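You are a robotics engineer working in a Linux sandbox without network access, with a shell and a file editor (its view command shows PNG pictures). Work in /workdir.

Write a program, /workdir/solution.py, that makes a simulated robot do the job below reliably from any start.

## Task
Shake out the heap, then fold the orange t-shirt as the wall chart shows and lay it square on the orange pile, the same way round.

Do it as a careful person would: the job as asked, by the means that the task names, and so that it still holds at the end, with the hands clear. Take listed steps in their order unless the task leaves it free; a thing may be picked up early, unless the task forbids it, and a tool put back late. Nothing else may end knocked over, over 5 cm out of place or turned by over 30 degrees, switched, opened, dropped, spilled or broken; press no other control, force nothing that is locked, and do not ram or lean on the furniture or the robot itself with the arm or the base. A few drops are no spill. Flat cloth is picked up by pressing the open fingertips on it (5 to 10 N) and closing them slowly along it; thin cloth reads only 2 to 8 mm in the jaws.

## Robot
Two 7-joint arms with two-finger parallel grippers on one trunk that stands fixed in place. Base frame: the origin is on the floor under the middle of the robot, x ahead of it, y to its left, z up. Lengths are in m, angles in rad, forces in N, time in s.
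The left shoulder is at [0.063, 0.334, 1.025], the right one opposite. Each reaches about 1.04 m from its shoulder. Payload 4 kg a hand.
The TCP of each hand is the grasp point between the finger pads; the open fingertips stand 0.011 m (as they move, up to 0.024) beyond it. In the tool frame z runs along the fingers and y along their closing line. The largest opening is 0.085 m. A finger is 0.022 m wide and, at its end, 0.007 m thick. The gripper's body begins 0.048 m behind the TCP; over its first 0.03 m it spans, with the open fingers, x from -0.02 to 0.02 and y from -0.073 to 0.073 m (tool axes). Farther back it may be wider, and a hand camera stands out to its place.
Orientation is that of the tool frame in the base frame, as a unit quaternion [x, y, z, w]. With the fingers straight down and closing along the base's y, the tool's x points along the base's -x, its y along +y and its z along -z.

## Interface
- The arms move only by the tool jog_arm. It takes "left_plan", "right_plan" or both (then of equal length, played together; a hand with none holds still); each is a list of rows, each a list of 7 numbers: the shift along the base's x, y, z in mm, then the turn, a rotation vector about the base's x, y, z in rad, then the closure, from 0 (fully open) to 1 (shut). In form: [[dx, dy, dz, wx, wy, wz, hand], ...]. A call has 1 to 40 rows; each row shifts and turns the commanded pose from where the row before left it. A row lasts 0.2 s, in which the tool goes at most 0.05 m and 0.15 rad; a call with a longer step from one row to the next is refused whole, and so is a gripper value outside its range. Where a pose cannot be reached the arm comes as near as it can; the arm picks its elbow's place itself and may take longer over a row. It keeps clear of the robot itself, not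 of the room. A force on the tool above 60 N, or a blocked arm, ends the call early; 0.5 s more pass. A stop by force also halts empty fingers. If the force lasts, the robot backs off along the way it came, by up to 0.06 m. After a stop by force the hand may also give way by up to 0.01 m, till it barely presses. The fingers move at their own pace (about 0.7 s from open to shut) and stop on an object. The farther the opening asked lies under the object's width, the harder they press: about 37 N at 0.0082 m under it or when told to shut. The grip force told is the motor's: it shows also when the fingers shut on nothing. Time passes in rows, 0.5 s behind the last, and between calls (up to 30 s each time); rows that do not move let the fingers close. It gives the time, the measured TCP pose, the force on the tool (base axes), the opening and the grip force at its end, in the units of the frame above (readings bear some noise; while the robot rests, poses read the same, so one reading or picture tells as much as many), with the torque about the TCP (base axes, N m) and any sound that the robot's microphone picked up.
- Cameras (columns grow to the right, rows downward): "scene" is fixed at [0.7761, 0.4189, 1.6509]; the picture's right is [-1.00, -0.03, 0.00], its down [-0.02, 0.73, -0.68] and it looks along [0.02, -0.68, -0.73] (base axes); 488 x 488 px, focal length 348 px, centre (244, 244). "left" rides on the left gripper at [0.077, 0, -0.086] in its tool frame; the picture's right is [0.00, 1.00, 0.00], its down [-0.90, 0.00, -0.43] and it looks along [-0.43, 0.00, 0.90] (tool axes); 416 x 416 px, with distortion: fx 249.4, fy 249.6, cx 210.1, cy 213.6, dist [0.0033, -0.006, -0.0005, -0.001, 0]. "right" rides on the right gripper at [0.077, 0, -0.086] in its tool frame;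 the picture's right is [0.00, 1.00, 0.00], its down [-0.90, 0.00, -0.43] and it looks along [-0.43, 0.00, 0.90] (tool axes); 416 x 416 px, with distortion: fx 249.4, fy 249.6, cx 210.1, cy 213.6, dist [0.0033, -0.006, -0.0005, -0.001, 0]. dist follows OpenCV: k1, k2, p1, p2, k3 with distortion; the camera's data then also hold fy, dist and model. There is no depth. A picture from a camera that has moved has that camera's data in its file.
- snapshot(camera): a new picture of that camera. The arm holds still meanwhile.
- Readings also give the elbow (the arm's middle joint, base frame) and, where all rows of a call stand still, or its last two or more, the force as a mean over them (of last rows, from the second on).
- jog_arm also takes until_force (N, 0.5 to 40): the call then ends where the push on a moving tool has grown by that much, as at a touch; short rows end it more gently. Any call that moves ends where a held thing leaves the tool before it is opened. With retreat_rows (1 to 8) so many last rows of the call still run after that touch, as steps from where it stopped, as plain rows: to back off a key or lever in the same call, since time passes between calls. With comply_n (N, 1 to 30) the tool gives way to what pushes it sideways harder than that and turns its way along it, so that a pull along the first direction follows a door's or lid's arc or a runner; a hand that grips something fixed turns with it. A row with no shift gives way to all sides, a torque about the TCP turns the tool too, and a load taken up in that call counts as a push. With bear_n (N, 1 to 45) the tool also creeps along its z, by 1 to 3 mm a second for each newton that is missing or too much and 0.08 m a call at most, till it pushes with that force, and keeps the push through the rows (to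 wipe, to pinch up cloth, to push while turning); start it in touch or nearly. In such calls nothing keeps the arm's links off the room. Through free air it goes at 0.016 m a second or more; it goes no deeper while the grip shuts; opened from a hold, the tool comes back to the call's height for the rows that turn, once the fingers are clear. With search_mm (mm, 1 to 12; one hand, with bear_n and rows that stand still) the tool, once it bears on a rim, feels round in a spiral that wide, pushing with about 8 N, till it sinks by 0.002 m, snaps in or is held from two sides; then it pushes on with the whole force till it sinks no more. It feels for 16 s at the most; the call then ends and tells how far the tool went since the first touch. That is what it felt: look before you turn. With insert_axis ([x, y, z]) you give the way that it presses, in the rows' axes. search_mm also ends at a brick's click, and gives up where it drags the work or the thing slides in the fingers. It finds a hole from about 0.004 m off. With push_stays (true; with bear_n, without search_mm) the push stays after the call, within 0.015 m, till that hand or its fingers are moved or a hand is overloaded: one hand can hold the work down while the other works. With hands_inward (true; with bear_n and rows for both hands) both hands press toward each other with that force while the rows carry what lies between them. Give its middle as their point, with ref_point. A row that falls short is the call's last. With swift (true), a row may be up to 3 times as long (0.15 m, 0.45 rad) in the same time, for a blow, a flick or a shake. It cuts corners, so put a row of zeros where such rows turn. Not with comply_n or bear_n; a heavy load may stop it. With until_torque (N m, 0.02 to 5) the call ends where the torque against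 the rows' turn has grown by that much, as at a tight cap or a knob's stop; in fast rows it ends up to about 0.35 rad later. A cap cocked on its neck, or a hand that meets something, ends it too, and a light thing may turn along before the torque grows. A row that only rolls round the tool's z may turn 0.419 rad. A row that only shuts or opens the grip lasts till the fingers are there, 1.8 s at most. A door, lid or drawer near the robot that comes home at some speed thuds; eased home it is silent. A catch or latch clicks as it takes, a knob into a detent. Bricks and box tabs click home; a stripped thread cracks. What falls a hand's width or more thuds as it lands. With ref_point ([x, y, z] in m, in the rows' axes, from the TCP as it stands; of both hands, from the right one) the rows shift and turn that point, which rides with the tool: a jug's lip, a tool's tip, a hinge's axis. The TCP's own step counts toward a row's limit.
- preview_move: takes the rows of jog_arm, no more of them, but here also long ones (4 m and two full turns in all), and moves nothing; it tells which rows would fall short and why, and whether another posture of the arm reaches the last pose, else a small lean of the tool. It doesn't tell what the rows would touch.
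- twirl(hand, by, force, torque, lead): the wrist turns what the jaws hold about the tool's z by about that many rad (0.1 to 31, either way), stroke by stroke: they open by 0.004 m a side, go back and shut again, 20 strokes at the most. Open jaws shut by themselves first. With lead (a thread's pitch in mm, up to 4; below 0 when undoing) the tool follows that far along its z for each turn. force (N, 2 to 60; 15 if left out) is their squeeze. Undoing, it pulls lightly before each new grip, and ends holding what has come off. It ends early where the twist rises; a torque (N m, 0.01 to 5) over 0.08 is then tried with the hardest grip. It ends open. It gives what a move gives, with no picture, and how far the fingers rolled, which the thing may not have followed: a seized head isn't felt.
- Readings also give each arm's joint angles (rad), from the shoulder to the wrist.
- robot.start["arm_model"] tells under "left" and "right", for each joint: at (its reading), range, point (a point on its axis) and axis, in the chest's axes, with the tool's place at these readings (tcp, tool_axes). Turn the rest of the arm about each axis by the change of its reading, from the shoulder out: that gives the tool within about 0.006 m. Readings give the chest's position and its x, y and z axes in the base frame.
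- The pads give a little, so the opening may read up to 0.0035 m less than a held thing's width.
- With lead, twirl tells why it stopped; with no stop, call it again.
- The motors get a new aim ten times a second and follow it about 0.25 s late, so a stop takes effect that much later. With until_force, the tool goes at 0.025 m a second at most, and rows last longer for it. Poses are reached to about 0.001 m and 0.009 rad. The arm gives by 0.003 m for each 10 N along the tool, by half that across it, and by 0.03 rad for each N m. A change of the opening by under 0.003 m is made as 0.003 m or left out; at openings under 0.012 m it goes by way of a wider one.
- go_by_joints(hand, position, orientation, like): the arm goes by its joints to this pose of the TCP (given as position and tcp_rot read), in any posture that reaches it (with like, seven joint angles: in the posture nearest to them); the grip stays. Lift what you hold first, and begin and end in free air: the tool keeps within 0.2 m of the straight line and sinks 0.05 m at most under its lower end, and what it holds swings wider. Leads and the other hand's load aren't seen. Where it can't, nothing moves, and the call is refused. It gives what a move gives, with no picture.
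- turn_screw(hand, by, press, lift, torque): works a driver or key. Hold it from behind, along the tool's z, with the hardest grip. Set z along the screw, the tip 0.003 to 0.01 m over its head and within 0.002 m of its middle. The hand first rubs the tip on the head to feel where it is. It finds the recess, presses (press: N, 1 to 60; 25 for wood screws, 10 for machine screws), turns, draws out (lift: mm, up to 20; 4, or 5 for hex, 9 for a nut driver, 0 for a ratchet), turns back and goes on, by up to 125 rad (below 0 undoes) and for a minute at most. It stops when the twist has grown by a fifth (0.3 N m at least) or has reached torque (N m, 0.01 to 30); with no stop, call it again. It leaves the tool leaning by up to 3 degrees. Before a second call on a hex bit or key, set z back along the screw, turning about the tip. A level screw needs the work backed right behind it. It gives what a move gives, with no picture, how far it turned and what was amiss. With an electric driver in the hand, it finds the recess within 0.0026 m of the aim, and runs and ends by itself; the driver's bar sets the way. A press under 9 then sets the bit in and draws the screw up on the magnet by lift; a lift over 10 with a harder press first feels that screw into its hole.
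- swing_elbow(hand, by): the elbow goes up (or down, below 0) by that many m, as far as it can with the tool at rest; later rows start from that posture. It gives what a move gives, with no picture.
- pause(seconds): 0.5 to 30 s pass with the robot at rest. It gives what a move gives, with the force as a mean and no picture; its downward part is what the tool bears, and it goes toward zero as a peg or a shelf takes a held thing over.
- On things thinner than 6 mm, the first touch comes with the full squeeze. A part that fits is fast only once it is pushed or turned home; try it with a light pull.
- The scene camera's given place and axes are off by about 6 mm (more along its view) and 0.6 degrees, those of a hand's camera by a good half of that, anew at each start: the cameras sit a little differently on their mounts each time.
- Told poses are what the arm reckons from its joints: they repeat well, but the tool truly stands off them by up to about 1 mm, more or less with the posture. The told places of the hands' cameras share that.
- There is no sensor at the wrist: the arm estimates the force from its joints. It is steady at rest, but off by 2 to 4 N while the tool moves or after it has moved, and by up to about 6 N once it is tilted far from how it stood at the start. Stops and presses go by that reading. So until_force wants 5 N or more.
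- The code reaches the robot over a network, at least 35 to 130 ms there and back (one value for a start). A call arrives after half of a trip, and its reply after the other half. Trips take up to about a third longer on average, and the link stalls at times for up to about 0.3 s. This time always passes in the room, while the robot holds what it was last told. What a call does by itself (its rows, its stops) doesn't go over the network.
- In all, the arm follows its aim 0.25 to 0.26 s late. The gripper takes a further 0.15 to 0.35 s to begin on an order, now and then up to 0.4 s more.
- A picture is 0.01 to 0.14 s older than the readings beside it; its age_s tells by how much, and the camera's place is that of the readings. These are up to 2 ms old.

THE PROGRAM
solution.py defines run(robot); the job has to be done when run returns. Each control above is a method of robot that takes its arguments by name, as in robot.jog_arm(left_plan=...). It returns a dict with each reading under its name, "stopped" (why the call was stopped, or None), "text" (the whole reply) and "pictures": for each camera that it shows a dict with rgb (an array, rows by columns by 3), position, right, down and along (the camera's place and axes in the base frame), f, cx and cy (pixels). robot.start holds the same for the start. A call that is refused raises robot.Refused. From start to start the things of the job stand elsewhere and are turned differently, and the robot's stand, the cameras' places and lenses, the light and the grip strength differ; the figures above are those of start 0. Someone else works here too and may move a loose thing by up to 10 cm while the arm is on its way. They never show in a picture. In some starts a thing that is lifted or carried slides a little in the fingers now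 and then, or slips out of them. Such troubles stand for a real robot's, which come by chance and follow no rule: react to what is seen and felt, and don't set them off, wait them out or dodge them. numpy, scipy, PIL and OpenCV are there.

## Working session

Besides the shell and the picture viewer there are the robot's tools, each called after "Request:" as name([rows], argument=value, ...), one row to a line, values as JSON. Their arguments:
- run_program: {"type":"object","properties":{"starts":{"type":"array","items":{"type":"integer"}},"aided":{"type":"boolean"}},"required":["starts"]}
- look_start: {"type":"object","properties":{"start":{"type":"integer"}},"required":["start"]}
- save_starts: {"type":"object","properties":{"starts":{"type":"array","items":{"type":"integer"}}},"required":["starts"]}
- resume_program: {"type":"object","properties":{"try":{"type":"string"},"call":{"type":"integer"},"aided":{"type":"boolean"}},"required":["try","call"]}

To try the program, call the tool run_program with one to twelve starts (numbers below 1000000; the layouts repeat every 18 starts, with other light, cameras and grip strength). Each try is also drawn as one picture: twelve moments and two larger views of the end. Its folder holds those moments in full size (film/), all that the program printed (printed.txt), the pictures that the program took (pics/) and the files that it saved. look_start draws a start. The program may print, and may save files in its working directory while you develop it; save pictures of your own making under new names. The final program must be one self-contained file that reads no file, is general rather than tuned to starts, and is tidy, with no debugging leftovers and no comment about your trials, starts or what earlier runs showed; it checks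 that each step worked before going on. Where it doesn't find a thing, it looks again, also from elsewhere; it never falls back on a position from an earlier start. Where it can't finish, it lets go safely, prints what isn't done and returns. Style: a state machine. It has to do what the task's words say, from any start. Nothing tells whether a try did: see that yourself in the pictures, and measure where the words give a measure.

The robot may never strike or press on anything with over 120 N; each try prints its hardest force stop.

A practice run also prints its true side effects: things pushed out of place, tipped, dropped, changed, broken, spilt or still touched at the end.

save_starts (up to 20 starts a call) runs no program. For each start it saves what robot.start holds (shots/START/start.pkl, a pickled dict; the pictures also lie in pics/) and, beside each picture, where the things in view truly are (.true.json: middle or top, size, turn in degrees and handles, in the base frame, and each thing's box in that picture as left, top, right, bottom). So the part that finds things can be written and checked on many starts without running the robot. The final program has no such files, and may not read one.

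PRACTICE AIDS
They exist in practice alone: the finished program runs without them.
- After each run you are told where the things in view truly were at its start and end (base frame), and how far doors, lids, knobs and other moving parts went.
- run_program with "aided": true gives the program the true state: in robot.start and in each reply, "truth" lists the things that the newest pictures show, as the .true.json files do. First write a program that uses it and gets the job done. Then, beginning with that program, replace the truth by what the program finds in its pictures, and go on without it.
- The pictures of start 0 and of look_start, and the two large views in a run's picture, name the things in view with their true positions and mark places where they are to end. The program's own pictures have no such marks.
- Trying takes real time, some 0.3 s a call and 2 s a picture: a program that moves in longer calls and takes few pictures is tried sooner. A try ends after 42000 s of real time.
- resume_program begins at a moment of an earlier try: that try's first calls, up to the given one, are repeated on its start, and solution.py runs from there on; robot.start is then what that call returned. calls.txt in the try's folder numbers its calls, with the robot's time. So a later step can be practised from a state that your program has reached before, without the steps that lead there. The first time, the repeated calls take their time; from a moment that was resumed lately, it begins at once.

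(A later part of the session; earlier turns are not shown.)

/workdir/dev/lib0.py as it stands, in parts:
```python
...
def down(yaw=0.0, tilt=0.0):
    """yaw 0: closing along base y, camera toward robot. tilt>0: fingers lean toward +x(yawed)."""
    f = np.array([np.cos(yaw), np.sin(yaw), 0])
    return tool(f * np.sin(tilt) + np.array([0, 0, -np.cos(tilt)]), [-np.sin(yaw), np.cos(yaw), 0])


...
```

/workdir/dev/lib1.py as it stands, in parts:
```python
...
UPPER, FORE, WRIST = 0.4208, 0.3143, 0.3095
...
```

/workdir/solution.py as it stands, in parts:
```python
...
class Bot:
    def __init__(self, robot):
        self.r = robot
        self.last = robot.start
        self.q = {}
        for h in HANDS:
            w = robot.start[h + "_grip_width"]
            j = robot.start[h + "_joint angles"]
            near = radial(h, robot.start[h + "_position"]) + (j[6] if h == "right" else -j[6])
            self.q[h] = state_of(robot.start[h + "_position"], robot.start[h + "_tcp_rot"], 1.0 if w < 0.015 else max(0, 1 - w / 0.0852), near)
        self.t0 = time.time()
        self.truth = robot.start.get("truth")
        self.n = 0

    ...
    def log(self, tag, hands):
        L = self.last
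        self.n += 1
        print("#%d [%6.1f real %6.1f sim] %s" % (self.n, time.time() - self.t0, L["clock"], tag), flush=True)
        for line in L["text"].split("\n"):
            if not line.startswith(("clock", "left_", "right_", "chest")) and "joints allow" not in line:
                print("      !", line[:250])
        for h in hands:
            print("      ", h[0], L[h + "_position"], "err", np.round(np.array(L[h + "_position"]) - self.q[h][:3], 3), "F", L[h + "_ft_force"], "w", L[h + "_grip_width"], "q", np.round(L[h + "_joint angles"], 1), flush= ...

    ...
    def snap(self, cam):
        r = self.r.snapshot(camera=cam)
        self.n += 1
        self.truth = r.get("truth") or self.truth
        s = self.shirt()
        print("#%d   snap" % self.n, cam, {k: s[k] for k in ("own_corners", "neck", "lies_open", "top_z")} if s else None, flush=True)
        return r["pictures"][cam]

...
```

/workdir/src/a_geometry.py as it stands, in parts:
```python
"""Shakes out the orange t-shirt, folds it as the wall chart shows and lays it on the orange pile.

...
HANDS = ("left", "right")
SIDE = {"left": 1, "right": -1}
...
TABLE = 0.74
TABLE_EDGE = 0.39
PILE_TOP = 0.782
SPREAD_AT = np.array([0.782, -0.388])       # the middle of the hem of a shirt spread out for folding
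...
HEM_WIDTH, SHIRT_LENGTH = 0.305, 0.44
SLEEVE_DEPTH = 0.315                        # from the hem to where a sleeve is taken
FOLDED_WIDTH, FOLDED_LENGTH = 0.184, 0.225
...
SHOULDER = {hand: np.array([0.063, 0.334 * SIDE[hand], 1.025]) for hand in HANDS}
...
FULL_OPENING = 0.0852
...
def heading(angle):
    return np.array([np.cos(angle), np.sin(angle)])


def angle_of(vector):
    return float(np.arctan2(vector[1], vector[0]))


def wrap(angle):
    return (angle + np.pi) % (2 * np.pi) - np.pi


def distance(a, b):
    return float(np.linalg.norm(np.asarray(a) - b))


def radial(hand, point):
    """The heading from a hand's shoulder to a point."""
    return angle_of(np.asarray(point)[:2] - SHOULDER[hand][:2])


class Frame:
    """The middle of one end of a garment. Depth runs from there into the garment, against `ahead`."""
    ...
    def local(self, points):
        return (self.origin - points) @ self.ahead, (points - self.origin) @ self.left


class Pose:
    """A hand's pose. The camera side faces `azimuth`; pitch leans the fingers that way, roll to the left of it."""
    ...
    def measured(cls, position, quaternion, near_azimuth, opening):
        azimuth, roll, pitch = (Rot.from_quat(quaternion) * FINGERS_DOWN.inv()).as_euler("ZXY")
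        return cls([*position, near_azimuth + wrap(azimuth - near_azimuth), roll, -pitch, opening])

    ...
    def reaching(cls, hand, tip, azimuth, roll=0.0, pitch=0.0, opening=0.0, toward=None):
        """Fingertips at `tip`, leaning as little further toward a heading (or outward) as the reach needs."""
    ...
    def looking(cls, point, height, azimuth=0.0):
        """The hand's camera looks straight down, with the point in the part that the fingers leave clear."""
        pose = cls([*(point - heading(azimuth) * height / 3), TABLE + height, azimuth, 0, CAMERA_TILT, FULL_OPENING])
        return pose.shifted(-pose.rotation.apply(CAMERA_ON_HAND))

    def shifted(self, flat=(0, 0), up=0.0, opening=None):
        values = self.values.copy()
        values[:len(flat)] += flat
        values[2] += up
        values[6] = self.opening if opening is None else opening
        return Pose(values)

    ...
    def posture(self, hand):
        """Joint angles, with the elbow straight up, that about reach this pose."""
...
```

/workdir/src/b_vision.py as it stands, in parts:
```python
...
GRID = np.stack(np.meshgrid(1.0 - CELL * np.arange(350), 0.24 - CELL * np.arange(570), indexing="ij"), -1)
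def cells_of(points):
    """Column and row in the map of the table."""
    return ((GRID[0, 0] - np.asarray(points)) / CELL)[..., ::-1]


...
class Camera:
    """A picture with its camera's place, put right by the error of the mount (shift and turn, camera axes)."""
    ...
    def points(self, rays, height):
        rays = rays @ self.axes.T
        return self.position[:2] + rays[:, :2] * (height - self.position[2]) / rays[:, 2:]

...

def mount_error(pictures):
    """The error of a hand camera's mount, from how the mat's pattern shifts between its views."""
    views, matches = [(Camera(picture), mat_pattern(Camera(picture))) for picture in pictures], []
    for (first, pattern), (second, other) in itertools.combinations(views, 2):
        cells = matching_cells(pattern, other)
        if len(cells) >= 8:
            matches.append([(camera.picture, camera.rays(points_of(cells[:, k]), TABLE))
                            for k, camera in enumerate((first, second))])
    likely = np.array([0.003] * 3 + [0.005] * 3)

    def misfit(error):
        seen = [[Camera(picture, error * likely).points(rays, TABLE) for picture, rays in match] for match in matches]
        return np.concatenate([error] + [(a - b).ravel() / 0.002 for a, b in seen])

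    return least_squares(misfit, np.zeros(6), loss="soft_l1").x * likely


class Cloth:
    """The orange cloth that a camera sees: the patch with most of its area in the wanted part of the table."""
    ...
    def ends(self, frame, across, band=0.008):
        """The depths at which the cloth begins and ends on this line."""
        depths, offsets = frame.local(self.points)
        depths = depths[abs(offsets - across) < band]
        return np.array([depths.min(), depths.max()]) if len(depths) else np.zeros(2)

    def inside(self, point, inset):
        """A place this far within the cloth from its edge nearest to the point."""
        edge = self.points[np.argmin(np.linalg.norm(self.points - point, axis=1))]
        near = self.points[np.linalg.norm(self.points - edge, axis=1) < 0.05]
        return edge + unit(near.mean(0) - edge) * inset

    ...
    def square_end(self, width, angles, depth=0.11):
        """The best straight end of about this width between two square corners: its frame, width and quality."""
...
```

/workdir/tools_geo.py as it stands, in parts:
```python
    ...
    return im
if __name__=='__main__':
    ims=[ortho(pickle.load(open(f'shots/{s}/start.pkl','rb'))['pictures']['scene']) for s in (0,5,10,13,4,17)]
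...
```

```bash
cd /workdir && grep -E "held|edges|^#.*(more|pinch|fold)" -A0 runs/017_start1/log.txt | cut -c1-200; cat > src/c_arms.py <<'EOF'

# ---------------------------------------------------------------- moving

class Upset(Exception):
    """A move did not go as planned: the cloth was missed or lost, or a hand met something."""


class Grip:
    """Where and how the jaws pinch up cloth.

    With `outward`, one finger stays on `place` while the other sweeps the cloth's edge in from that side.
    """

    def __init__(self, place, azimuth, pitch=0.0, opening=0.047, outward=(0, 0), tilt=0.08):
        self.place, self.azimuth, self.pitch, self.opening = np.asarray(place), azimuth, pitch, opening
        self.outward = np.asarray(outward, float)
        self.roll = -tilt * self.outward @ heading(azimuth + np.pi / 2)

    def pose(self, hand, height):
        """The open fingertips just over the cloth, level across the jaws however far the hand has to lean."""
        toward = self.azimuth + (np.pi if np.cos(radial(hand, self.place) - self.azimuth) < 0 else 0)
        tip = [*(self.place + self.outward * self.opening / 2), height]
        pose = Pose.reaching(hand, tip, self.azimuth, self.roll, self.pitch, self.opening, toward)
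        forward = 0.0055 * np.cos(pose.pitch) * np.clip(pose.pitch / 0.3, -1, 1)
        return pose.shifted(heading(self.azimuth) * forward, 0.011 * np.sin(abs(pose.pitch)))


class Arms:
    """Both arms, with the poses they were last told."""

    def __init__(self, robot):
        self.robot, self.reading, self.pose = robot, robot.start, {}
        for hand in HANDS:
            position = self.reading[hand + "_position"]
            azimuth = radial(hand, position) - SIDE[hand] * self.reading[hand + "_joint angles"][6]
            self.pose[hand] = Pose.measured(position, self.reading[hand + "_tcp_rot"], azimuth, self.width(hand))

    def width(self, hand):
        return self.reading[hand + "_grip_width"]

    def holds(self, hand):
        return self.pose[hand].opening == 0 and self.width(hand) > 0.0008

    def check_hold(self, hands):
        for hand in hands:
            if not self.holds(hand):
                raise Upset(f"the {hand} hand does not hold the shirt")

    def take_measured(self, hands):
        for hand in hands:
            told = self.pose[hand]
            self.pose[hand] = Pose.measured(self.reading[hand + "_position"], self.reading[hand + "_tcp_rot"],
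                                            told.azimuth, told.opening)

    def play(self, paths, **options):
        """Sends each hand through its poses, one a row."""
        for first in range(0, max(map(len, paths.values())), 40):
            plans = {}
            for hand, path in paths.items():
                rows = plans[hand + "_plan"] = []
                for pose in path[first:first + 40]:
                    shift = 1000 * (pose.position - self.pose[hand].position)
                    turn = (pose.rotation * self.pose[hand].rotation.inv()).as_rotvec()
                    rows.append([float(v) for v in (*shift, *turn, np.clip(1 - pose.opening / FULL_OPENING, 0, 1))])
                    self.pose[hand] = pose
            try:
                self.reading = self.robot.jog_arm(**plans, **options)
            except self.robot.Refused as refusal:
                self.take_measured(paths)
                raise Upset(str(refusal))
            stopped = self.reading["stopped"]
            if stopped or "bear_n" in options or "out of reach" in self.reading["text"]:
                self.take_measured(paths)
            if stopped and "until_force" in options:
                return
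            if stopped:
                raise Upset(str(stopped))

    def move(self, ways, step=0.048, **options):
        """Takes the hands through their waypoints, reaching each together."""
        paths = {hand: [self.pose[hand]] for hand in ways}
        for goals in zip(*ways.values()):
            legs = {hand: (paths[hand][-1].values, goal.values - paths[hand][-1].values) for hand, goal in zip(ways, goals)}
            rows = max(int(np.ceil(max(np.linalg.norm(change[:3]) / step, abs(change[3:6]).sum() / 0.145, 1)))
                       for _, change in legs.values())
            for hand, (start, change) in legs.items():
                paths[hand] += [Pose(start + change * row / rows) for row in range(1, rows + 1)]
        self.play({hand: path[1:] for hand, path in paths.items()}, **options)

    def travel(self, hand, pose):
        """Takes an empty hand through free air, into a posture that leaves its joints room."""
        if np.allclose(pose.values[:6], self.pose[hand].values[:6], atol=0.002):
            return
        try:
            self.reading = self.robot.go_by_joints(hand=hand, position=pose.position.tolist(),
                                                   orientation=pose.rotation.as_quat().tolist(), like=pose.posture(hand))
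        except self.robot.Refused:
            return self.move({hand: [pose.shifted(opening=self.pose[hand].opening)]})
        self.pose[hand] = pose.shifted(opening=self.pose[hand].opening)
        if self.reading["stopped"]:
            self.take_measured([hand])
            raise Upset(str(self.reading["stopped"]))

    def come_down(self, poses):
        """Brings the hands from above to these poses."""
        for hand, pose in sorted(poses.items(), reverse=True):
            self.travel(hand, pose.shifted(up=0.11))
        self.move({hand: [pose.shifted(up=0.11)] * 2 + [pose.shifted(up=0.04), pose] for hand, pose in poses.items()})

    def pinch(self, grips, height=TABLE + 0.009):
        """Presses the open fingertips on the cloth and shuts them slowly along it."""
        self.come_down({hand: grip.pose(hand, height) for hand, grip in grips.items()})
        shares = [0, 0, 0, 0, 0.2, 0.4, 0.6, 0.8, 1]
        self.play({hand: [self.pose[hand].shifted(-grip.outward * grip.opening / 2 * s, opening=grip.opening * (1 - s))
                          for s in shares] for hand, grip in grips.items()}, bear_n=7, insert_axis=[0, 0, -1])
        self.check_hold(grips)

    def carry(self, ways, step=0.048, **options):
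        self.move(ways, step, **options)
        self.check_hold(ways)

    def shake(self, hands, strokes):
        self.play({hand: [self.pose[hand].shifted(stroke) for stroke in strokes] for hand in hands}, swift=True)
        self.check_hold(hands)

    def let_go(self, hands, away=(0, 0), opening=0.018):
        """Opens the jaws a little and rises clear of the cloth without dragging it."""
        ways = {}
        for hand in hands:
            pose = self.pose[hand].shifted(opening=opening)
            rise = abs(pose.rotation.apply([0, 1, 0])[2]) * opening / 2
            ways[hand] = [pose, pose.shifted(up=rise / 2), pose.shifted(up=rise), pose.shifted(up=rise),
                          pose.shifted(away, rise + 0.015), pose.shifted(away).shifted(-0.04 * pose.fingers, 0.08)]
        self.move(ways)

    def slide(self, starts, goals):
        """Presses on the cloth at two places and slides it along the mat as a whole."""
        poses = {}
        for hand, start in starts.items():
            azimuth = radial(hand, start) if hand == "left" else 0.0
            pitch = Grip(goals[hand], azimuth).pose(hand, TABLE).pitch
            poses[hand] = Grip(start, azimuth, pitch, 0.03).pose(hand, TABLE + 0.012)
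        self.come_down(poses)
        rows = int(np.ceil(max(distance(starts[hand], goals[hand]) for hand in starts) / 0.012))
        shares = [0] * 7 + list(np.linspace(0, 1, rows + 1)[1:])
        self.play({hand: [self.pose[hand].shifted((goals[hand] - start) * s) for s in shares] for hand, start in starts.items()},
                  bear_n=8, insert_axis=[0, 0, -1])
        self.move({hand: [self.pose[hand].shifted(up=0.02), self.pose[hand].shifted(-0.04 * self.pose[hand].fingers, 0.08)]
                   for hand in starts})

    def arc(self, hand, start, travel, rise, end_height, end_roll=0.0, pitches=(0.0, 0.0), points=8):
        """Waypoints that carry a pinched edge from `start` over a fold line and down again."""
        way = []
        for s in np.linspace(0, 1, points + 1)[1:]:
            height = TABLE + 0.008 + (end_height - 0.008) * s + rise * np.sin(np.pi * s)
            tip = [*(start + travel * (1 - np.cos(np.pi * s)) / 2), height]
            way.append(Pose.reaching(hand, tip, self.pose[hand].azimuth, end_roll * s, np.interp(s, (0, 1), pitches)))
        return way

EOF
cat > src/d_job.py <<'EOF'

# ---------------------------------------------------------------- the job

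MAT_VIEW = Pose.looking(np.array([0.61, -0.40]), 0.55)
FOLD_VIEW = Pose.looking(np.array([0.60, -0.35]), 0.48)
PACKAGE_VIEW = Pose.looking(np.array([0.58, -0.30]), 0.42)
PILE_VIEW = Pose.looking(np.array([0.66, -0.02]), 0.45, 0.4)
SIDE_VIEW = Pose.looking(np.array([0.66, -0.45]), 0.50, -0.7)
LEFT_AT_REST = Pose([0.45, 0.30, 1.0, 0, 0, 0.3, FULL_OPENING])
ON_MAT, BESIDE_MAT = GRID[..., 1] < -0.18, GRID[..., 1] > -0.15
MOST_STATES = 70


class HeldPair:
    """Two hands that carry an edge of the shirt between them and turn with it."""

    def __init__(self, arms):
        left, right = (arms.pose[hand].tip()[:2] for hand in HANDS)
        self.middle, self.span = (left + right) / 2, distance(left, right)
        self.angle = wrap(angle_of(left - right) - np.pi / 2)
        self.azimuth = {hand: arms.pose[hand].azimuth - self.angle for hand in HANDS}

    def ways(self, *stops):
        """Waypoints from stops: the edge's middle and height, its turn from square to the robot, the hands' least lean."""
        ways = {hand: [] for hand in HANDS}
        for (middle, height, angle, lean), hand in itertools.product(stops, HANDS):
            tip = Frame(middle, angle).at(0, SIDE[hand] * self.span / 2)
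            azimuth = self.azimuth[hand] + angle
            outward = radial(hand, tip) - azimuth
            ways[hand].append(Pose.reaching(hand, [*tip, height], azimuth, lean * np.sin(outward), lean * np.cos(outward)))
        return ways


class Job:
    """The state machine. Each state checks by eye what it starts from, acts, and returns the next state."""

    def __init__(self, robot):
        self.robot, self.arms = robot, Arms(robot)
        self.mount = np.zeros(6)
        self.pile = None
        self.shirt = None
        self.hem = None
        self.face_up = False
        self.shakes = 0
        self.openings = 0
        self.spreads = 0
        self.not_done = "the shirt is not folded and on the pile"

    def run(self):
        state = self.survey
        for _ in range(MOST_STATES):
            try:
                state = state()
            except Upset as upset:
                print(f"{state.__name__}: {upset}")
                state = self.recover(state)
            if state is None:
                break
        self.clear_hands()
        print(f"Not done: {self.not_done}." if self.not_done else "The shirt lies folded on the pile.")

    # Looking.

    def picture(self, view):
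        self.arms.travel("left", LEFT_AT_REST)
        self.arms.travel("right", view)
        self.arms.move({"right": [view] * 2})
        return self.robot.snapshot(camera="right")["pictures"]["right"]

    def see_shirt(self, view=MAT_VIEW, height=TABLE + 0.004):
        self.shirt = Cloth(Camera(self.picture(view), self.mount), height, ON_MAT, self.pile)
        return self.shirt

    def see_pile(self):
        for view in (PILE_VIEW, Pose.looking(np.array([0.68, 0.0]), 0.55, 0.7)):
            pile = folded_outline(Cloth(Camera(self.picture(view), self.mount), PILE_TOP - 0.008, BESIDE_MAT))
            if pile is not None:
                self.pile = pile[0]
                return True
        return False

    # Getting the shirt flat.

    def survey(self):
        pictures = [self.robot.start["pictures"]["right"]] + [self.picture(view) for view in (SIDE_VIEW, MAT_VIEW, PILE_VIEW)]
        self.mount = mount_error(pictures)
        if not self.see_pile():
            self.not_done = "the pile is not in sight, so the shirt is left as it was"
            return None
        return self.shake_out

    def shake_out(self):
        """Lifts the shirt by one tip, shakes it and draws it out along the mat."""
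        for view in (MAT_VIEW, SIDE_VIEW, PILE_VIEW):
            shirt = self.see_shirt(view)
            if shirt.area > 0.006:
                break
        else:
            self.not_done = "the shirt is not in sight"
            return None
        middle = shirt.points.mean(0)
        offsets = shirt.points - middle
        merit = np.linalg.norm(offsets, axis=1) - (shirt.points[:, 0] < 0.45) - (shirt.points[:, 1] > -0.2)
        if self.shakes:
            merit += 0.5 * offsets @ heading(2.4 * self.shakes)
        self.shakes += 1
        self.openings, self.face_up = 0, False
        place = shirt.inside(shirt.points[merit.argmax()], 0.016)
        self.arms.pinch({"right": Grip(place, radial("right", place))})
        self.arms.carry({"right": [self.arms.pose["right"].shifted(up=0.1), Pose.reaching("right", [0.62, -0.25, 1.26], 0, 0, 0.6)]})
        self.arms.shake(["right"], [(0, 0, 0.1), (0, 0, -0.04)] * 3 + [(0, 0, 0)])
        self.arms.carry({"right": [Pose.reaching("right", [0.56, -0.66, TABLE + 0.012], 0)]})
        self.arms.let_go(["right"], opening=0.04)
        return self.open_up

    def assess(self):
        """Picks the next step from how the shirt lies."""
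        shirt = self.see_shirt()
        if shirt.area < 0.055:
            return self.shake_out
        self.hem, width, quality = shirt.square_end(HEM_WIDTH, np.arange(-1.0, 2.4, 0.087))
        if quality < 0.965 or abs(width - HEM_WIDTH) > 0.03 or shirt.area < 0.07 or self.spreads >= 5:
            self.spreads = 0
            return self.open_up if self.openings < 4 else self.shake_out
        self.face_up |= shirt.print_area > 0.0004
        if self.hem.angle > 1.1:
            return self.spread
        if self.face_up or shirt.area < 0.115:
            return self.lay_sideways
        slack = abs(self.hem.origin - SPREAD_AT).max() < 0.02 and abs(self.hem.angle) < 0.1
        sleeves = min(sleeve_edge(shirt, self.hem, hand)[1] for hand in HANDS) > 0.18
        if slack and quality > 0.985 and (sleeves and width > HEM_WIDTH - 0.012 or self.spreads >= 3):
            return self.fold_left
        return self.spread

    def open_up(self):
        """Takes two far-apart tips, pulls them taut, shakes the shirt out between them and lays it toward the robot."""
        shirt = self.see_shirt()
        if shirt.area < 0.03:
            return self.shake_out
        if self.openings == 0:
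            places = [shirt.tip([0, 1]), shirt.tip([0, -1])]
        else:
            apex = shirt.tip([1, 0])
            places = [apex, max(shirt.tip([-0.5, 1]), shirt.tip([-0.5, -1]), key=lambda end: distance(end, apex))]
        places.sort(key=lambda place: distance(place, SHOULDER["left"][:2]))
        if distance(*places) < 0.2 or distance(places[0], SHOULDER["left"][:2]) > 0.97:
            return self.shake_out
        self.arms.pinch({hand: Grip(place, radial(hand, place), opening=0.05) for hand, place in zip(HANDS, places)})
        self.openings += 1
        self.face_up = False
        pair = HeldPair(self.arms)
        pair.span -= 0.01

        def at(x):
            return x, min(-0.39, -0.18 - pair.span / 2)

        self.arms.carry(pair.ways((pair.middle, 0.93, pair.angle, 0), (at(0.65), 1.16, 0, 0.9)))
        more = (min(0.56, pair.span + 0.2) - pair.span) / 2 + 0.01
        self.arms.carry({hand: [self.arms.pose[hand].shifted((0, SIDE[hand] * more))] for hand in HANDS}, until_force=6)
        pair.span = HeldPair(self.arms).span - 0.015
        self.arms.carry(pair.ways((at(0.65), 1.16, 0, 0.9)))
        self.arms.shake(HANDS, [(-0.14, 0), (-0.14, 0), (0, 0), (0, 0), (-0.14, 0), (-0.14, 0), (0, 0)])
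        self.arms.carry(pair.ways((at(0.78), 1.085, 0, 0.9)))
        self.arms.carry(pair.ways((at(0.46), TABLE + 0.012, 0, 0)))
        self.arms.let_go(HANDS, opening=0.04)
        return self.assess

    def take_hem(self, crossed=False):
        """Pinches both corners of the hem; crossed, each hand takes the other's corner."""
        grips = {}
        for hand in HANDS:
            place = self.shirt.inside(self.hem.at(-0.01, SIDE[hand] * (-1 if crossed else 1) * (HEM_WIDTH / 2 + 0.01)), 0.022)
            grips[hand] = Grip(place, radial(hand, place) + (0.3 if hand == "right" else 0))
        self.spreads += 1
        self.arms.pinch(grips)
        pair = HeldPair(self.arms)
        pair.span -= 0.008
        return pair

    def lay_sideways(self):
        """Lays the hem along the mat's left end, from where a quarter turn either way puts either face down."""
        pair = self.take_hem()
        self.arms.carry(pair.ways((pair.middle - 0.03 * self.hem.ahead, 0.87, pair.angle, 0),
                                  ((0.58, -0.42), 1.21, 0.5, 0.6), ((0.59, -0.50), 1.20, 1.0, 0.6)))
        self.arms.carry(pair.ways(((0.59, -0.48), 1.0, 1.25, 0.3), ((0.59, -0.28), 0.79, np.pi / 2, 0),
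                                  ((0.59, -0.24), TABLE + 0.006, np.pi / 2, 0)))
        self.arms.let_go(HANDS, opening=0.04)
        return self.assess

    def spread(self):
        """Hangs the shirt by its hem before the table and draws it out over the edge, face down."""
        pair = self.take_hem(crossed=self.face_up)
        self.face_up = False
        y = SPREAD_AT[1]
        self.arms.carry(pair.ways((pair.middle - 0.03 * self.hem.ahead, 0.87, pair.angle, 0),
                                  ((0.53, y + 0.03), 1.22, 0.3 * pair.angle, 0.6), ((0.355, y), 1.21, 0, 0.6)))
        self.arms.carry(pair.ways(((0.355, y), 0.965, 0, 0.4), ((0.585, y), 0.78, 0, 0.2),
                                  ((SPREAD_AT[0] - 0.012, y), TABLE + 0.014, 0, 0)))
        self.arms.let_go(HANDS, opening=0.04)
        return self.assess

    # Folding.

    def fold_left(self):
        """Folds the side and sleeve nearer to the pile in."""
        shirt, hem = self.see_shirt(FOLD_VIEW), self.hem
        self.hem, _, quality = shirt.square_end(HEM_WIDTH, hem.angle + np.array([-0.05, 0, 0.05]))
        if quality < 0.98 or distance(hem.origin, self.hem.origin) > 0.015:
            return self.assess
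        hem = self.hem
        corner = shirt.inside(hem.at(-0.01, HEM_WIDTH / 2 + 0.01), 0.0225)
        depth, reach = sleeve_edge(shirt, hem, "left")
        sleeve = hem.at(depth, reach - 0.022)
        self.arms.pinch({"left": Grip(corner, radial("left", corner)),
                         "right": Grip(sleeve, hem.angle, opening=0.038, outward=hem.left)})
        ways = {}
        for hand, place, more, roll in (("left", corner, 0.012, 0), ("right", sleeve, 0.004, 0.7)):
            radius = hem.local(place)[1] - FOLDED_WIDTH / 2
            ways[hand] = self.arms.arc(hand, place, -hem.left * (2 * radius + more), 0.85 * radius, 0.016, roll)
        self.arms.carry(ways, 0.03)
        self.arms.let_go(HANDS, -0.012 * hem.left)
        return self.slide_over

    def see_left_fold(self):
        """The frame of a shirt whose left side is folded in as it should be, or None."""
        shirt = self.see_shirt(FOLD_VIEW)
        hem, crookedness = frame_from_left_edge(shirt)
        widths = np.array([np.ptp(shirt.sides(hem, depth)) for depth in (0.04, 0.12, 0.2)])
        good = crookedness < 0.01 and abs(widths - (HEM_WIDTH + FOLDED_WIDTH) / 2).max() < 0.02
        return hem if good else None

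    def slide_over(self):
        """Slides the shirt toward the pile, so that the left hand reaches its other sleeve."""
        hem = self.see_left_fold()
        if hem is None:
            return self.assess
        corners = [self.pile.at(depth, across) for depth in (0, FOLDED_LENGTH) for across in (-0.095, 0.095)]
        clear = min([-0.198] + [y - 0.065 for x, y in corners if x > 0.66])
        goal = Frame((SPREAD_AT[0], clear - FOLDED_WIDTH / 2), angle_of((0.35, clear + 0.198)))
        spots = {"left": (0.06, FOLDED_WIDTH / 2 - 0.028), "right": (0.35, FOLDED_WIDTH / 2 - 0.028)}
        if max(distance(hem.at(*spot), goal.at(*spot)) for spot in spots.values()) < 0.018:
            self.hem = hem
            return self.fold_right
        self.arms.slide({hand: hem.at(*spot) for hand, spot in spots.items()}, {hand: goal.at(*spot) for hand, spot in spots.items()})
        return self.slide_over

    def fold_right(self):
        """Folds the other side and sleeve in, with the arms crossed."""
        shirt, hem = self.shirt, self.hem
        corner = hem.at(0.022, shirt.sides(hem, 0.022)[1] + 0.022)
        depth, reach = sleeve_edge(shirt, hem, "right")
        sleeve = hem.at(depth, 0.010 - reach)
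        self.arms.pinch({"left": Grip(sleeve, radial("left", sleeve), 0.7, 0.036),
                         "right": Grip(corner, hem.angle, opening=0.038, outward=-hem.left)})
        ways = {}
        for hand, place, more, height, roll, pitches in (("left", sleeve, -0.06, 0.03, 0, (0.7, 1.05)),
                                                         ("right", corner, -0.008, 0.016, -0.7, (0, 0))):
            travel = 2 * (-FOLDED_WIDTH / 2 - hem.local(place)[1]) + more
            ways[hand] = self.arms.arc(hand, place, hem.left * travel, 0.425 * travel, height, roll, pitches)
        self.arms.carry(ways, 0.03)
        self.arms.let_go(HANDS, 0.012 * hem.left)
        return self.fold_hem

    def fold_hem(self):
        """Carries the hem over to the collar."""
        shirt = self.see_shirt(FOLD_VIEW, TABLE + 0.008)
        hem, crookedness = frame_from_left_edge(shirt)
        sides = np.array([shirt.sides(hem, depth) for depth in np.linspace(0.03, hem.origin[0] - TABLE_EDGE - 0.03, 8)])
        widths = sides[:, 0] - sides[:, 1]
        if crookedness > 0.01 or abs(widths - FOLDED_WIDTH).max() > 0.022:
            return self.assess
        self.hem = hem
        corners = {"left": hem.at(0.016, sides[0, 0] - 0.018), "right": hem.at(0.016, sides[0, 1] + 0.018)}
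        self.arms.pinch({hand: Grip(corners[hand], hem.angle - 0.66 * SIDE[hand], 0.3) for hand in HANDS})
        self.arms.carry({hand: self.arms.arc(hand, corners[hand], -0.333 * hem.ahead, 0.153, 0.04, -0.1 * SIDE[hand], (0.3, 0.7), 12)
                         for hand in HANDS}, 0.04)
        self.arms.let_go(HANDS, -0.02 * hem.ahead, 0.026)
        return self.turn_over

    # Onto the pile.

    def turn_over(self):
        """Lifts the folded shirt by its fold, hangs it behind the pile and lays it back onto it, collar up."""
        if not self.see_pile():
            self.not_done = "the pile is not in sight, so the folded shirt is left on the mat"
            return None
        shirt = self.see_shirt(PACKAGE_VIEW, TABLE + 0.015)
        if shirt.area < 0.02:
            return self.assess
        fold, width, quality = shirt.square_end(FOLDED_WIDTH, self.hem.angle + np.arange(-0.3, 0.31, 0.05), 0.09)
        turned_up = self.hem.local(fold.origin)[0]
        if quality < 0.95 or abs(width - FOLDED_WIDTH) > 0.02 or abs(turned_up - 0.218) > 0.03:
            return self.assess
        self.arms.pinch({hand: Grip(fold.at(0.040, 0.052 * SIDE[hand]), fold.angle + SIDE[hand] * np.pi / 2, -0.2, 0.056, fold.ahead, 0.2)
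                         for hand in HANDS}, TABLE + 0.014)
        self.arms.carry(self.package_ways(fold, (0.06, 0.85, 0), (0.09, 0.97, 0), (0.04, 1.05, 0)))
        pile = self.pile
        self.arms.carry(self.package_ways(pile, (0.11, 1.05, 0.4), (-0.035, 1.04, 0.8), (-0.035, PILE_TOP + 0.175, 0.8)))
        self.arms.carry(self.package_ways(pile, (0.04, PILE_TOP + 0.155, 0.8), (0.145, PILE_TOP + 0.06, 0.8),
                                          (0.178, PILE_TOP + 0.024, 0.8)), 0.03)
        self.arms.let_go(HANDS, -0.02 * pile.ahead, 0.03)
        return self.inspect

    @staticmethod
    def package_ways(frame, *stops):
        """Waypoints for both hands on the fold, from stops: depth in the frame, height and forward lean."""
        return {hand: [Pose.reaching(hand, [*frame.at(depth, 0.052 * side), height], frame.angle + side * np.pi / 2,
                                     -side * lean, -0.2, toward=frame.angle - side * np.pi / 2)
                       for depth, height, lean in stops] for hand, side in SIDE.items()}

    def inspect(self):
        """Checks that the shirt lies square on the pile, the same way round."""
        top = Cloth(Camera(self.picture(PILE_VIEW), self.mount), PILE_TOP + 0.015, BESIDE_MAT)
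        outline = folded_outline(top)
        self.not_done = "the shirt does not lie square on the pile"
        if outline is not None:
            frame, length, width = outline
            corners = np.array([frame.at(FOLDED_LENGTH / 2 + a * length / 2, b * width / 2) - self.pile.at((1 + a) * FOLDED_LENGTH / 2, b * FOLDED_WIDTH / 2)
                                for a in (-1, 1) for b in (-1, 1)])
            if abs(corners @ np.array([self.pile.ahead, self.pile.left]).T).max() < 0.017:
                self.not_done = None
        return None

    # When something has gone wrong.

    def recover(self, state):
        """Puts down whatever the hands hold and picks the state to go on from."""
        lifted = any(self.arms.pose[hand].tip()[2] > TABLE + 0.06 for hand in HANDS if self.arms.pose[hand].opening == 0)
        self.put_down(lifted)
        if state == self.survey or state == self.inspect:
            return state
        if lifted:
            return self.shake_out
        again = {self.fold_right: self.slide_over, self.spread: self.assess, self.lay_sideways: self.assess}
        return again.get(state, state)

    def put_down(self, lifted):
        arms = self.arms
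        holding = [hand for hand in HANDS if arms.holds(hand)]
        for attempt in range(3):
            try:
                if lifted and holding and attempt == 0:
                    for hand in set(HANDS) - set(holding):
                        arms.move({hand: [arms.pose[hand].shifted((0, 0.05 * SIDE[hand]), 0.05, 0.04)]})
                        arms.travel(hand, LEFT_AT_REST if hand == "left" else Pose([0.4, -0.7, 1.1, -0.7, 0, 0.3, 0]))
                    tips = {hand: arms.pose[hand].tip() for hand in holding}
                    shift = np.array([0.6, -0.36]) - np.mean(list(tips.values()), 0)[:2]
                    arms.move({hand: [Pose.reaching(hand, [*place, height], arms.pose[hand].azimuth, toward=None)
                                      for place, height in ((tip[:2], max(tip[2], 1.1)), (tip[:2] + shift, 1.2), (tip[:2] + shift, 0.8))]
                               for hand, tip in tips.items()})
                arms.let_go([hand for hand in HANDS if arms.pose[hand].tip()[2] < 0.85 or arms.pose[hand].opening == 0] or ["right"], opening=0.04)
                return
            except Upset as upset:
                print(f"putting the shirt down: {upset}")

    def clear_hands(self):
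        try:
            self.arms.travel("left", LEFT_AT_REST)
            self.arms.travel("right", MAT_VIEW)
        except Upset as upset:
            print(f"clearing the hands: {upset}")


def run(robot):
    Job(robot).run()
EOF
cat >> src/b_vision.py <<'EOF'

def sleeve_edge(shirt, hem, hand):
    """Where a spread shirt's sleeve reaches furthest out on this side: the depth, and the reach from the middle."""
    depths = SLEEVE_DEPTH + np.array([0, -0.01, 0.01, -0.02, 0.02])
    reaches = np.array([min(abs(shirt.sides(hem, depth + d, 0.003)[HANDS.index(hand)]) for d in (-0.005, 0.005)) for depth in depths])
    best = np.argmax(reaches - 0.4 * abs(depths - SLEEVE_DEPTH))
    return depths[best], reaches[best]


def frame_from_left_edge(shirt):
    """The hem's frame from the fold along a shirt's left side, and how far that fold strays from a straight line."""
    if shirt.area < 0.03:
        return Frame(SPREAD_AT, 0), np.inf
    square = Frame((shirt.points[:, 0].max(), shirt.points[:, 1].mean()), 0)
    depths = np.linspace(0.04, square.origin[0] - TABLE_EDGE - 0.03, 12)
    edge = np.array([shirt.sides(square, depth, 0.004)[0] for depth in depths])
    line = np.polyfit(depths, edge, 1)
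    frame = Frame(square.at(0, line[1] - FOLDED_WIDTH / 2), -np.arctan(line[0]))
    hem_depth = np.median([shirt.ends(frame, across)[0] for across in (-0.06, -0.03, 0, 0.03, 0.06)])
    return Frame(frame.at(hem_depth), frame.angle), abs(edge - np.polyval(line, depths)).max()


def folded_outline(cloth):
    """A folded shirt seen from above: the frame of its collar end, its length and its width; None if it is no such thing."""
    if not 0.03 < cloth.area < 0.06 or cloth.print_area < 0.001:
        return None
    middle, size, degrees = cv2.minAreaRect(np.float32(cloth.points))
    to_collar = middle - cloth.print.mean(0)
    angle = max(np.radians(degrees + 90 * np.arange(4)), key=lambda a: heading(a) @ to_collar)
    depths, across = Frame(middle, angle).local(cloth.points)
    return Frame(middle + heading(angle) * FOLDED_LENGTH / 2, angle), np.ptp(depths), np.ptp(across)

EOF
cat > dev/debug.py <<'EOF'


# ================= development only =================
import sys, time, traceback, pickle
_LOG = open("log.txt", "w"); _T0 = time.time(); _print = print
def log(*a):
    _LOG.write(" ".join(str(x) for x in a) + "\n"); _LOG.flush()
def print(*a):
    log("PRINT", *a); _print(*a)
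def fmt(v):
    if isinstance(v, Frame): return "F(%.3f %.3f %.0fdeg)" % (*v.origin, np.degrees(v.angle))
    if isinstance(v, Cloth): return "Cloth(%.3f p%.0f)" % (v.area, v.print_area * 1e4)
    if isinstance(v, HeldPair): return "Pair(%.3f %.2f)" % (v.span, v.angle)
    if isinstance(v, (bool, np.bool_)): return str(bool(v))
    if isinstance(v, (float, int, np.floating)): return "%.3f" % v
    if isinstance(v, np.ndarray) and v.size <= 16: return str(np.round(v, 3).tolist()).replace(" ", "")
    return None
class Enough(Exception): pass
class Spy:
    def __init__(self, robot):
        self.r, self.start, self.Refused, self.n, self.clock, self.truth = robot, robot.start, robot.Refused, BASE, robot.start.get("clock", 0), None
    def __getattr__(self, name):
        def call(**k):
            try:
                R = getattr(self.r, name)(**k)
            except self.r.Refused as e:
                log("      ! REFUSED", name, str(e)[:200]); raise
            self.n += 1; self.clock = R.get("clock", self.clock)
            f, who = sys._getframe(1), []
            while f and f.f_code.co_name != "run":
                who.append(f.f_code.co_name); f = f.f_back
            who = [w for w in who if w not in ("play", "move")]
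            if name == "snapshot":
                s = next((t for t in R.get("truth") or [] if t["name"] == "orange t-shirt"), None); self.truth = s
                self.pile = [t for t in R.get("truth") or [] if t["name"].startswith("folded")]
                if s: log("  #%d snap" % self.n, k["camera"], str({q: s[q] for q in ("own_corners", "neck", "lies_open", "top_z")}).replace(" ", ""))
                return R
            hands = [h for h in HANDS if h + "_plan" in k or k.get("hand") == h]
            log("  #%d [%.0f/%.0f] %s" % (self.n, time.time() - _T0, self.clock, "<".join(who[:2])), *["| %s %s F%s w%.1f q%s" % (h[0], np.round(R[h + "_position"], 3).tolist(), np.round(R[h + "_ft_force"]).astype(int).tolist(), R[h + "_grip_width"] * 1000, np.round(R[h + "_joint angles"], 1).tolist()) for h in hands])
            for line in R["text"].split("\n"):
                if not line.startswith(("clock", "left_", "right_", "chest", "stops so far")) and "joints allow" not in line:
                    log("      !", line[:220])
            if "carry" in who and who[who.index("carry") + 1] in PEEK:
                for cam in PEEK[who[who.index("carry") + 1]]:
                    self.snapshot(camera=cam)
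            return R
        return call
_cloth_init = Cloth.__init__; _count = [0]; _spy = [None]; _state = [""]
def _init(self, *a, **k):
    _cloth_init(self, *a, **k)
    im = self.image.copy()
    cs, _ = cv2.findContours(np.uint8(self.mask), cv2.RETR_EXTERNAL, cv2.CHAIN_APPROX_NONE)
    if _spy[0].truth:
        for i, p in enumerate(_spy[0].truth["own_corners"] + [_spy[0].truth["neck"]]):
            c = tuple(int(round(v)) for v in cells_of(np.array(p[:2]))); cv2.circle(im, c, 2, (0, 255, 255), -1); cv2.putText(im, str(i), (c[0] + 4, c[1]), 0, 0.4, (0, 255, 255), 1)
    cv2.imwrite("v%03d_%s.png" % (_spy[0].n, _state[0]), im[..., ::-1])
Cloth.__init__ = _init
STATES = "survey shake_out assess open_up lay_sideways spread fold_left slide_over fold_right fold_hem turn_over inspect relay recover".split()
def _profile(frame, event, arg):
    name = frame.f_code.co_name
    if event == "call" and name in STATES and isinstance(frame.f_locals.get("self"), Job):
        _state[0] = name; log("STATE %s at #%d [%.0f/%.0f]" % (name, _spy[0].n, time.time() - _T0, _spy[0].clock))
    if event == "return" and (name in STATES or name in WATCH) and "self" in frame.f_locals:
        log("   = %s -> %s" % (name, getattr(arg, "__name__", fmt(arg))), *["%s=%s" % (k, fmt(v)) for k, v in frame.f_locals.items() if fmt(v)], *(["job.hem=%s pile=%s up=%s" % (fmt(frame.f_locals["self"].hem), fmt(frame.f_locals["self"].pile), frame.f_locals["self"].face_up)] if name in STATES else []))
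def _guard(name):
    f = getattr(Job, name)
    def g(self, *a):
        if name != "recover":
            if STOP(name, self, _spy[0], time.time() - _T0): raise Enough(name)
            pickle.dump({k: (v.origin, v.angle) if isinstance(v, Frame) else v for k, v in vars(self).items() if k not in ("robot", "arms", "shirt")}, open("job_%03d_%s.pkl" % (_spy[0].n, name), "wb"))
        return f(self, *a)
    g.__name__ = name
    setattr(Job, name, g)
for _n in STATES:
    if hasattr(Job, _n): _guard(_n)
def run(robot):
    _spy[0] = spy = Spy(robot)
    job = Job(spy)
    if ENTRY:
        for k, v in ENTRY[1].items():
            setattr(job, k, Frame(*v) if k in ("pile", "hem") and v is not None else np.array(v) if k == "mount" else v)
        def entry():
            for h in HANDS:
                if job.arms.width(h) < 0.015: job.arms.pose[h] = job.arms.pose[h].shifted(opening=0.0)
            return getattr(job, ENTRY[0])
        job.survey = entry
    sys.setprofile(_profile)
    try:
        job.run()
    except Enough as e:
        sys.setprofile(None); print("dev stop before", e)
    except Exception:
        sys.setprofile(None); print(traceback.format_exc())
    sys.setprofile(None)
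    log("mount", np.round(job.mount * 1000, 1), "true pile", [(t["centre"], t["yaw"]) for t in getattr(spy, "pile", [])])
    AFTER(job)
def side_look(job):
    if _state[0] in ("inspect", "relay"):
        p = job.pile
        job.arms.travel("right", Pose([*p.at(0.13, -0.27), 0.85, p.angle + np.pi / 2, 0, 1.3, 0.08]))
        job.robot.snapshot(camera="right")
BASE, ENTRY, PEEK, WATCH, AFTER = 0, None, {}, ("see_left_fold",), side_look
STOP = lambda name, job, spy, real: False
EOF
cat > build.sh <<'EOF'
#!/bin/bash
# build.sh [final | config-file]
cd /workdir
cat src/a_geometry.py src/b_vision.py src/c_arms.py src/d_job.py > solution.py
if [ "$1" != final ]; then cat dev/debug.py >> solution.py; [ -n "$1" ] && cat "$1" >> solution.py; fi
python3 -c "import ast;ast.parse(open('solution.py').read())"
EOF
chmod +x build.sh; ./build.sh && echo ok
```

```text
edges [[-0.2, -0.446], [-0.196, -0.452], [-0.198, -0.45], [-0.2, -0.498], [-0.2, -0.538], [-0.196, -0.508]] x 0.784
--
#12 [  86.6 real  161.4 sim] to pinch
--
#13 [ 100.8 real  163.4 sim] pinch
--
#14 [ 142.3 real  167.4 sim] fold
--
held -0.38239999999999996 [   nan -0.384 -0.388 -0.39  -0.388 -0.386] [[-0.258 -0.378]]
#17 [ 158.9 real  168.5 sim] more
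--
held -0.38239999999999996 [   nan -0.386 -0.388 -0.388 -0.386 -0.382]
--
edges [[-0.202, -0.372], [-0.198, -0.378], [-0.198, -0.38], [-0.2, -0.38], [-0.2, -0.38], [-0.196, -0.38]] x 0.784
ok
```

```bash
cd /workdir && sed -i 's/("left", sleeve, -0.06, 0.03/("left", sleeve, -0.052, 0.03/' src/d_job.py && ls runs/007_start1/pics/*right.png runs/017_start1/pics/*right.png && cat > dev/dry.py <<'EOF'
import pickle,os,json,numpy as np
from PIL import Image
os.chdir('/workdir'); src=''.join(open('src/'+f).read() for f in sorted(os.listdir('src')) if f.endswith('.py')); exec(compile(src,'solution','exec'))
def load(f):
    p=json.load(open(f[:-4]+'.json')); p['rgb']=np.array(Image.open(f).convert('RGB')); return p
class Fake:
    class Refused(Exception): pass
    def __init__(s):
        s.start=pickle.load(open('shots/1/start.pkl','rb')); s.R={k:v for k,v in s.start.items() if k!='pictures'}; s.R.update(stopped=None,text=''); s.pics=[]; s.rows=0; s.log=[]
    def check(s,h):
        z=Rot.from_quat(s.R[h+'_tcp_rot']).apply([0,0,1]); p=np.array(s.R[h+'_position']); w=p-WRIST*z; d=np.linalg.norm(w-SHOULDER[h])
        s.log.append((h,d,w[0],p))
    def jog_arm(s,**k):
        for h in HANDS:
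            for r in k.get(h+'_plan',[]):
                m=3 if k.get('swift') else 1
                assert np.linalg.norm(r[:3])<=50*m and np.linalg.norm(r[3:6])<=.15*m,r
                s.R[h+'_position']=list(np.array(s.R[h+'_position'])+np.array(r[:3])/1000); s.R[h+'_tcp_rot']=(Rot.from_rotvec(r[3:6])*Rot.from_quat(s.R[h+'_tcp_rot'])).as_quat(); s.R[h+'_grip_width']=max(.003,(1-r[6])*.0852); s.check(h)
        s.rows+=max(len(k.get(h+'_plan',[])) for h in HANDS); json.dumps(k)
        return dict(s.R)
    def go_by_joints(s,hand,position,orientation,like):
        s.R[hand+'_position']=position; s.R[hand+'_tcp_rot']=orientation; s.check(hand)
        if max(abs(like[k]) for k in (0,2,4,6))>2.8 or abs(like[5])>1.9: print('  posture',hand,np.round(like,1))
        return dict(s.R)
    def snapshot(s,camera):
        f=s.pics.pop(0) if len(s.pics)>1 else s.pics[0]
        return dict(pictures={camera:load('runs/'+f+'_right.png')})
r=Fake(); j=Job(r)
def do(name,*pics):
    r.pics=list(pics); r.rows=0; r.log=[]
    n=getattr(j,name)()
    print(name,'->',getattr(n,'__name__',n),'rows',r.rows,*['%s d %.3f..%.3f wx %.2f z %.3f'%(h,min(l[1] for l in r.log if l[0]==h),max(l[1] for l in r.log if l[0]==h),min(l[2] for l in r.log if l[0]==h),min(l[3][2] for l in r.log if l[0]==h)) for h in HANDS if any(l[0]==h for l in r.log)])
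if __name__=='__main__':
    exec(open('dev/dry_steps.py').read())
EOF
cat > dev/dry_steps.py <<'EOF'
PILE='020_start1/pics/138'
do('survey','004_start1/pics/003','004_start1/pics/003',PILE); print(j.pile.origin,j.pile.angle,j.mount)
j.pile=Frame((.813,.03),.05)
do('shake_out','004_start1/pics/003')
do('open_up','004_start1/pics/013')
do('open_up','004_start10/pics/027')
do('assess','004_start10/pics/041')
do('lay_sideways')
j.face_up=True; j.hem=Frame((.59,-.225),1.57); j.shirt.points=np.array([j.hem.at(d,a) for d in np.arange(0,.3,.004) for a in np.arange(-.15,.151,.004)])
do('spread')
import glob
S='007_start1/pics/'+sorted(glob.glob('runs/007_start1/pics/*right.png'))[-1][-13:-10]
do('assess',S); print(j.hem.origin,j.hem.angle,[sleeve_edge(j.shirt,j.hem,h) for h in HANDS])
do('spread')
do('fold_left',S)
F=['017_start1/pics/'+f[-13:-10] for f in sorted(glob.glob('runs/017_start1/pics/*right.png'))]
do('slide_over','016_start1/pics/'+sorted(glob.glob('runs/016_start1/pics/*right.png'))[-1][-13:-10])
do('slide_over',F[-3]); print(j.hem.origin,j.hem.angle)
do('fold_right')
do('fold_hem',F[-1]); print(j.hem.origin,j.hem.angle)
do('turn_over',PILE,'019_start1/pics/113')
for c,a in (((.581,0),.07),((.623,-.04),.42),((.628,-.032),-.35)):
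    j.see_pile=lambda:True; j.pile=Frame(np.array(c)+heading(a)*.1125,a); do('turn_over','019_start1/pics/113')
do('inspect',PILE); print(j.not_done)
j.arms.pose['right']=j.arms.pose['right'].shifted(opening=0); j.arms.reading['right_grip_width']=.003; print(j.recover(j.spread)); j.clear_hands()
EOF
python3 dev/dry.py
```

```text
runs/007_start1/pics/028_right.png
runs/007_start1/pics/037_right.png
runs/007_start1/pics/039_right.png
runs/017_start1/pics/067_right.png
runs/017_start1/pics/078_right.png
runs/017_start1/pics/087_right.png
runs/017_start1/pics/095_right.png
survey -> shake_out rows 8 left d 0.402..0.402 wx 0.36 z 1.000 right d 0.481..0.524 wx 0.26 z 1.079
[0.80438582 0.03494312] 0.05992797384421156 [ 0.00122422 -0.00262928  0.00606709  0.00663562  0.00376968  0.00059059]
shake_out -> open_up rows 58 right d 0.481..0.718 wx 0.26 z 0.771
open_up -> assess rows 64 left d 0.551..0.723 wx 0.30 z 0.773 right d 0.481..0.661 wx 0.26 z 0.770
open_up -> assess rows 68 left d 0.402..0.721 wx 0.30 z 0.773 right d 0.457..0.627 wx 0.26 z 0.770
assess -> lay_sideways rows 2 left d 0.402..0.402 wx 0.36 z 1.000 right d 0.481..0.481 wx 0.26 z 1.179
lay_sideways -> assess rows 59 left d 0.696..0.724 wx 0.34 z 0.771 right d 0.621..0.686 wx 0.46 z 0.771
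spread -> assess rows 66 left d 0.583..0.727 wx 0.28 z 0.773 right d 0.330..0.725 wx 0.20 z 0.771
assess -> fold_left rows 2 left d 0.402..0.402 wx 0.36 z 1.000 right d 0.481..0.481 wx 0.26 z 1.179
[ 0.77354794 -0.39402103] 0.010811238187775185 [(np.float64(0.335), np.float64(0.19961556685149173)), (np.float64(0.315), np.float64(0.20864167599214317))]
spread -> assess rows 55 left d 0.589..0.721 wx 0.27 z 0.773 right d 0.327..0.727 wx 0.19 z 0.771
fold_left -> slide_over rows 38 left d 0.402..0.721 wx 0.36 z 0.771 right d 0.390..0.500 wx 0.27 z 0.772
slide_over -> slide_over rows 25 left d 0.402..0.723 wx 0.36 z 0.778 right d 0.389..0.428 wx 0.27 z 0.776
slide_over -> fold_right rows 2 left d 0.402..0.402 wx 0.36 z 1.000 right d 0.421..0.421 wx 0.27 z 1.109
[ 0.78205931 -0.29361665] 0.007786534465784811
fold_right -> fold_hem rows 37 left d 0.420..0.719 wx 0.32 z 0.773 right d 0.702..0.726 wx 0.74 z 0.772
fold_hem -> turn_over rows 45 left d 0.402..0.720 wx 0.24 z 0.773 right d 0.264..0.655 wx 0.24 z 0.773
[ 0.78374384 -0.29743303] -0.0037986521940203133
turn_over -> inspect rows 56 left d 0.359..0.727 wx 0.34 z 0.777 right d 0.371..0.651 wx 0.27 z 0.776
turn_over -> inspect rows 53 left d 0.303..0.727 wx 0.22 z 0.777 right d 0.280..0.586 wx 0.24 z 0.776
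turn_over -> inspect rows 54 left d 0.402..0.727 wx 0.25 z 0.777 right d 0.317..0.608 wx 0.27 z 0.776
turn_over -> inspect rows 53 left d 0.330..0.727 wx 0.34 z 0.777 right d 0.371..0.586 wx 0.26 z 0.776
inspect -> None rows 2 left d 0.402..0.402 wx 0.36 z 1.000 right d 0.491..0.491 wx 0.37 z 1.079
the shirt does not lie square on the pile
<bound method Job.shake_out of <__main__.Job object at 0x7fc7d9e338c0>>
```

```bash
cd /workdir && cat > dev/cfg.py <<'EOF'
PEEK = {"fold_right": ["left"], "fold_hem": ["left", "right"]}
STOP = lambda name, job, spy, real: real > 4200 and name in ("shake_out", "open_up", "lay_sideways", "spread") or real > 6000
EOF
./build.sh dev/cfg.py
```

```text
(no output)
```

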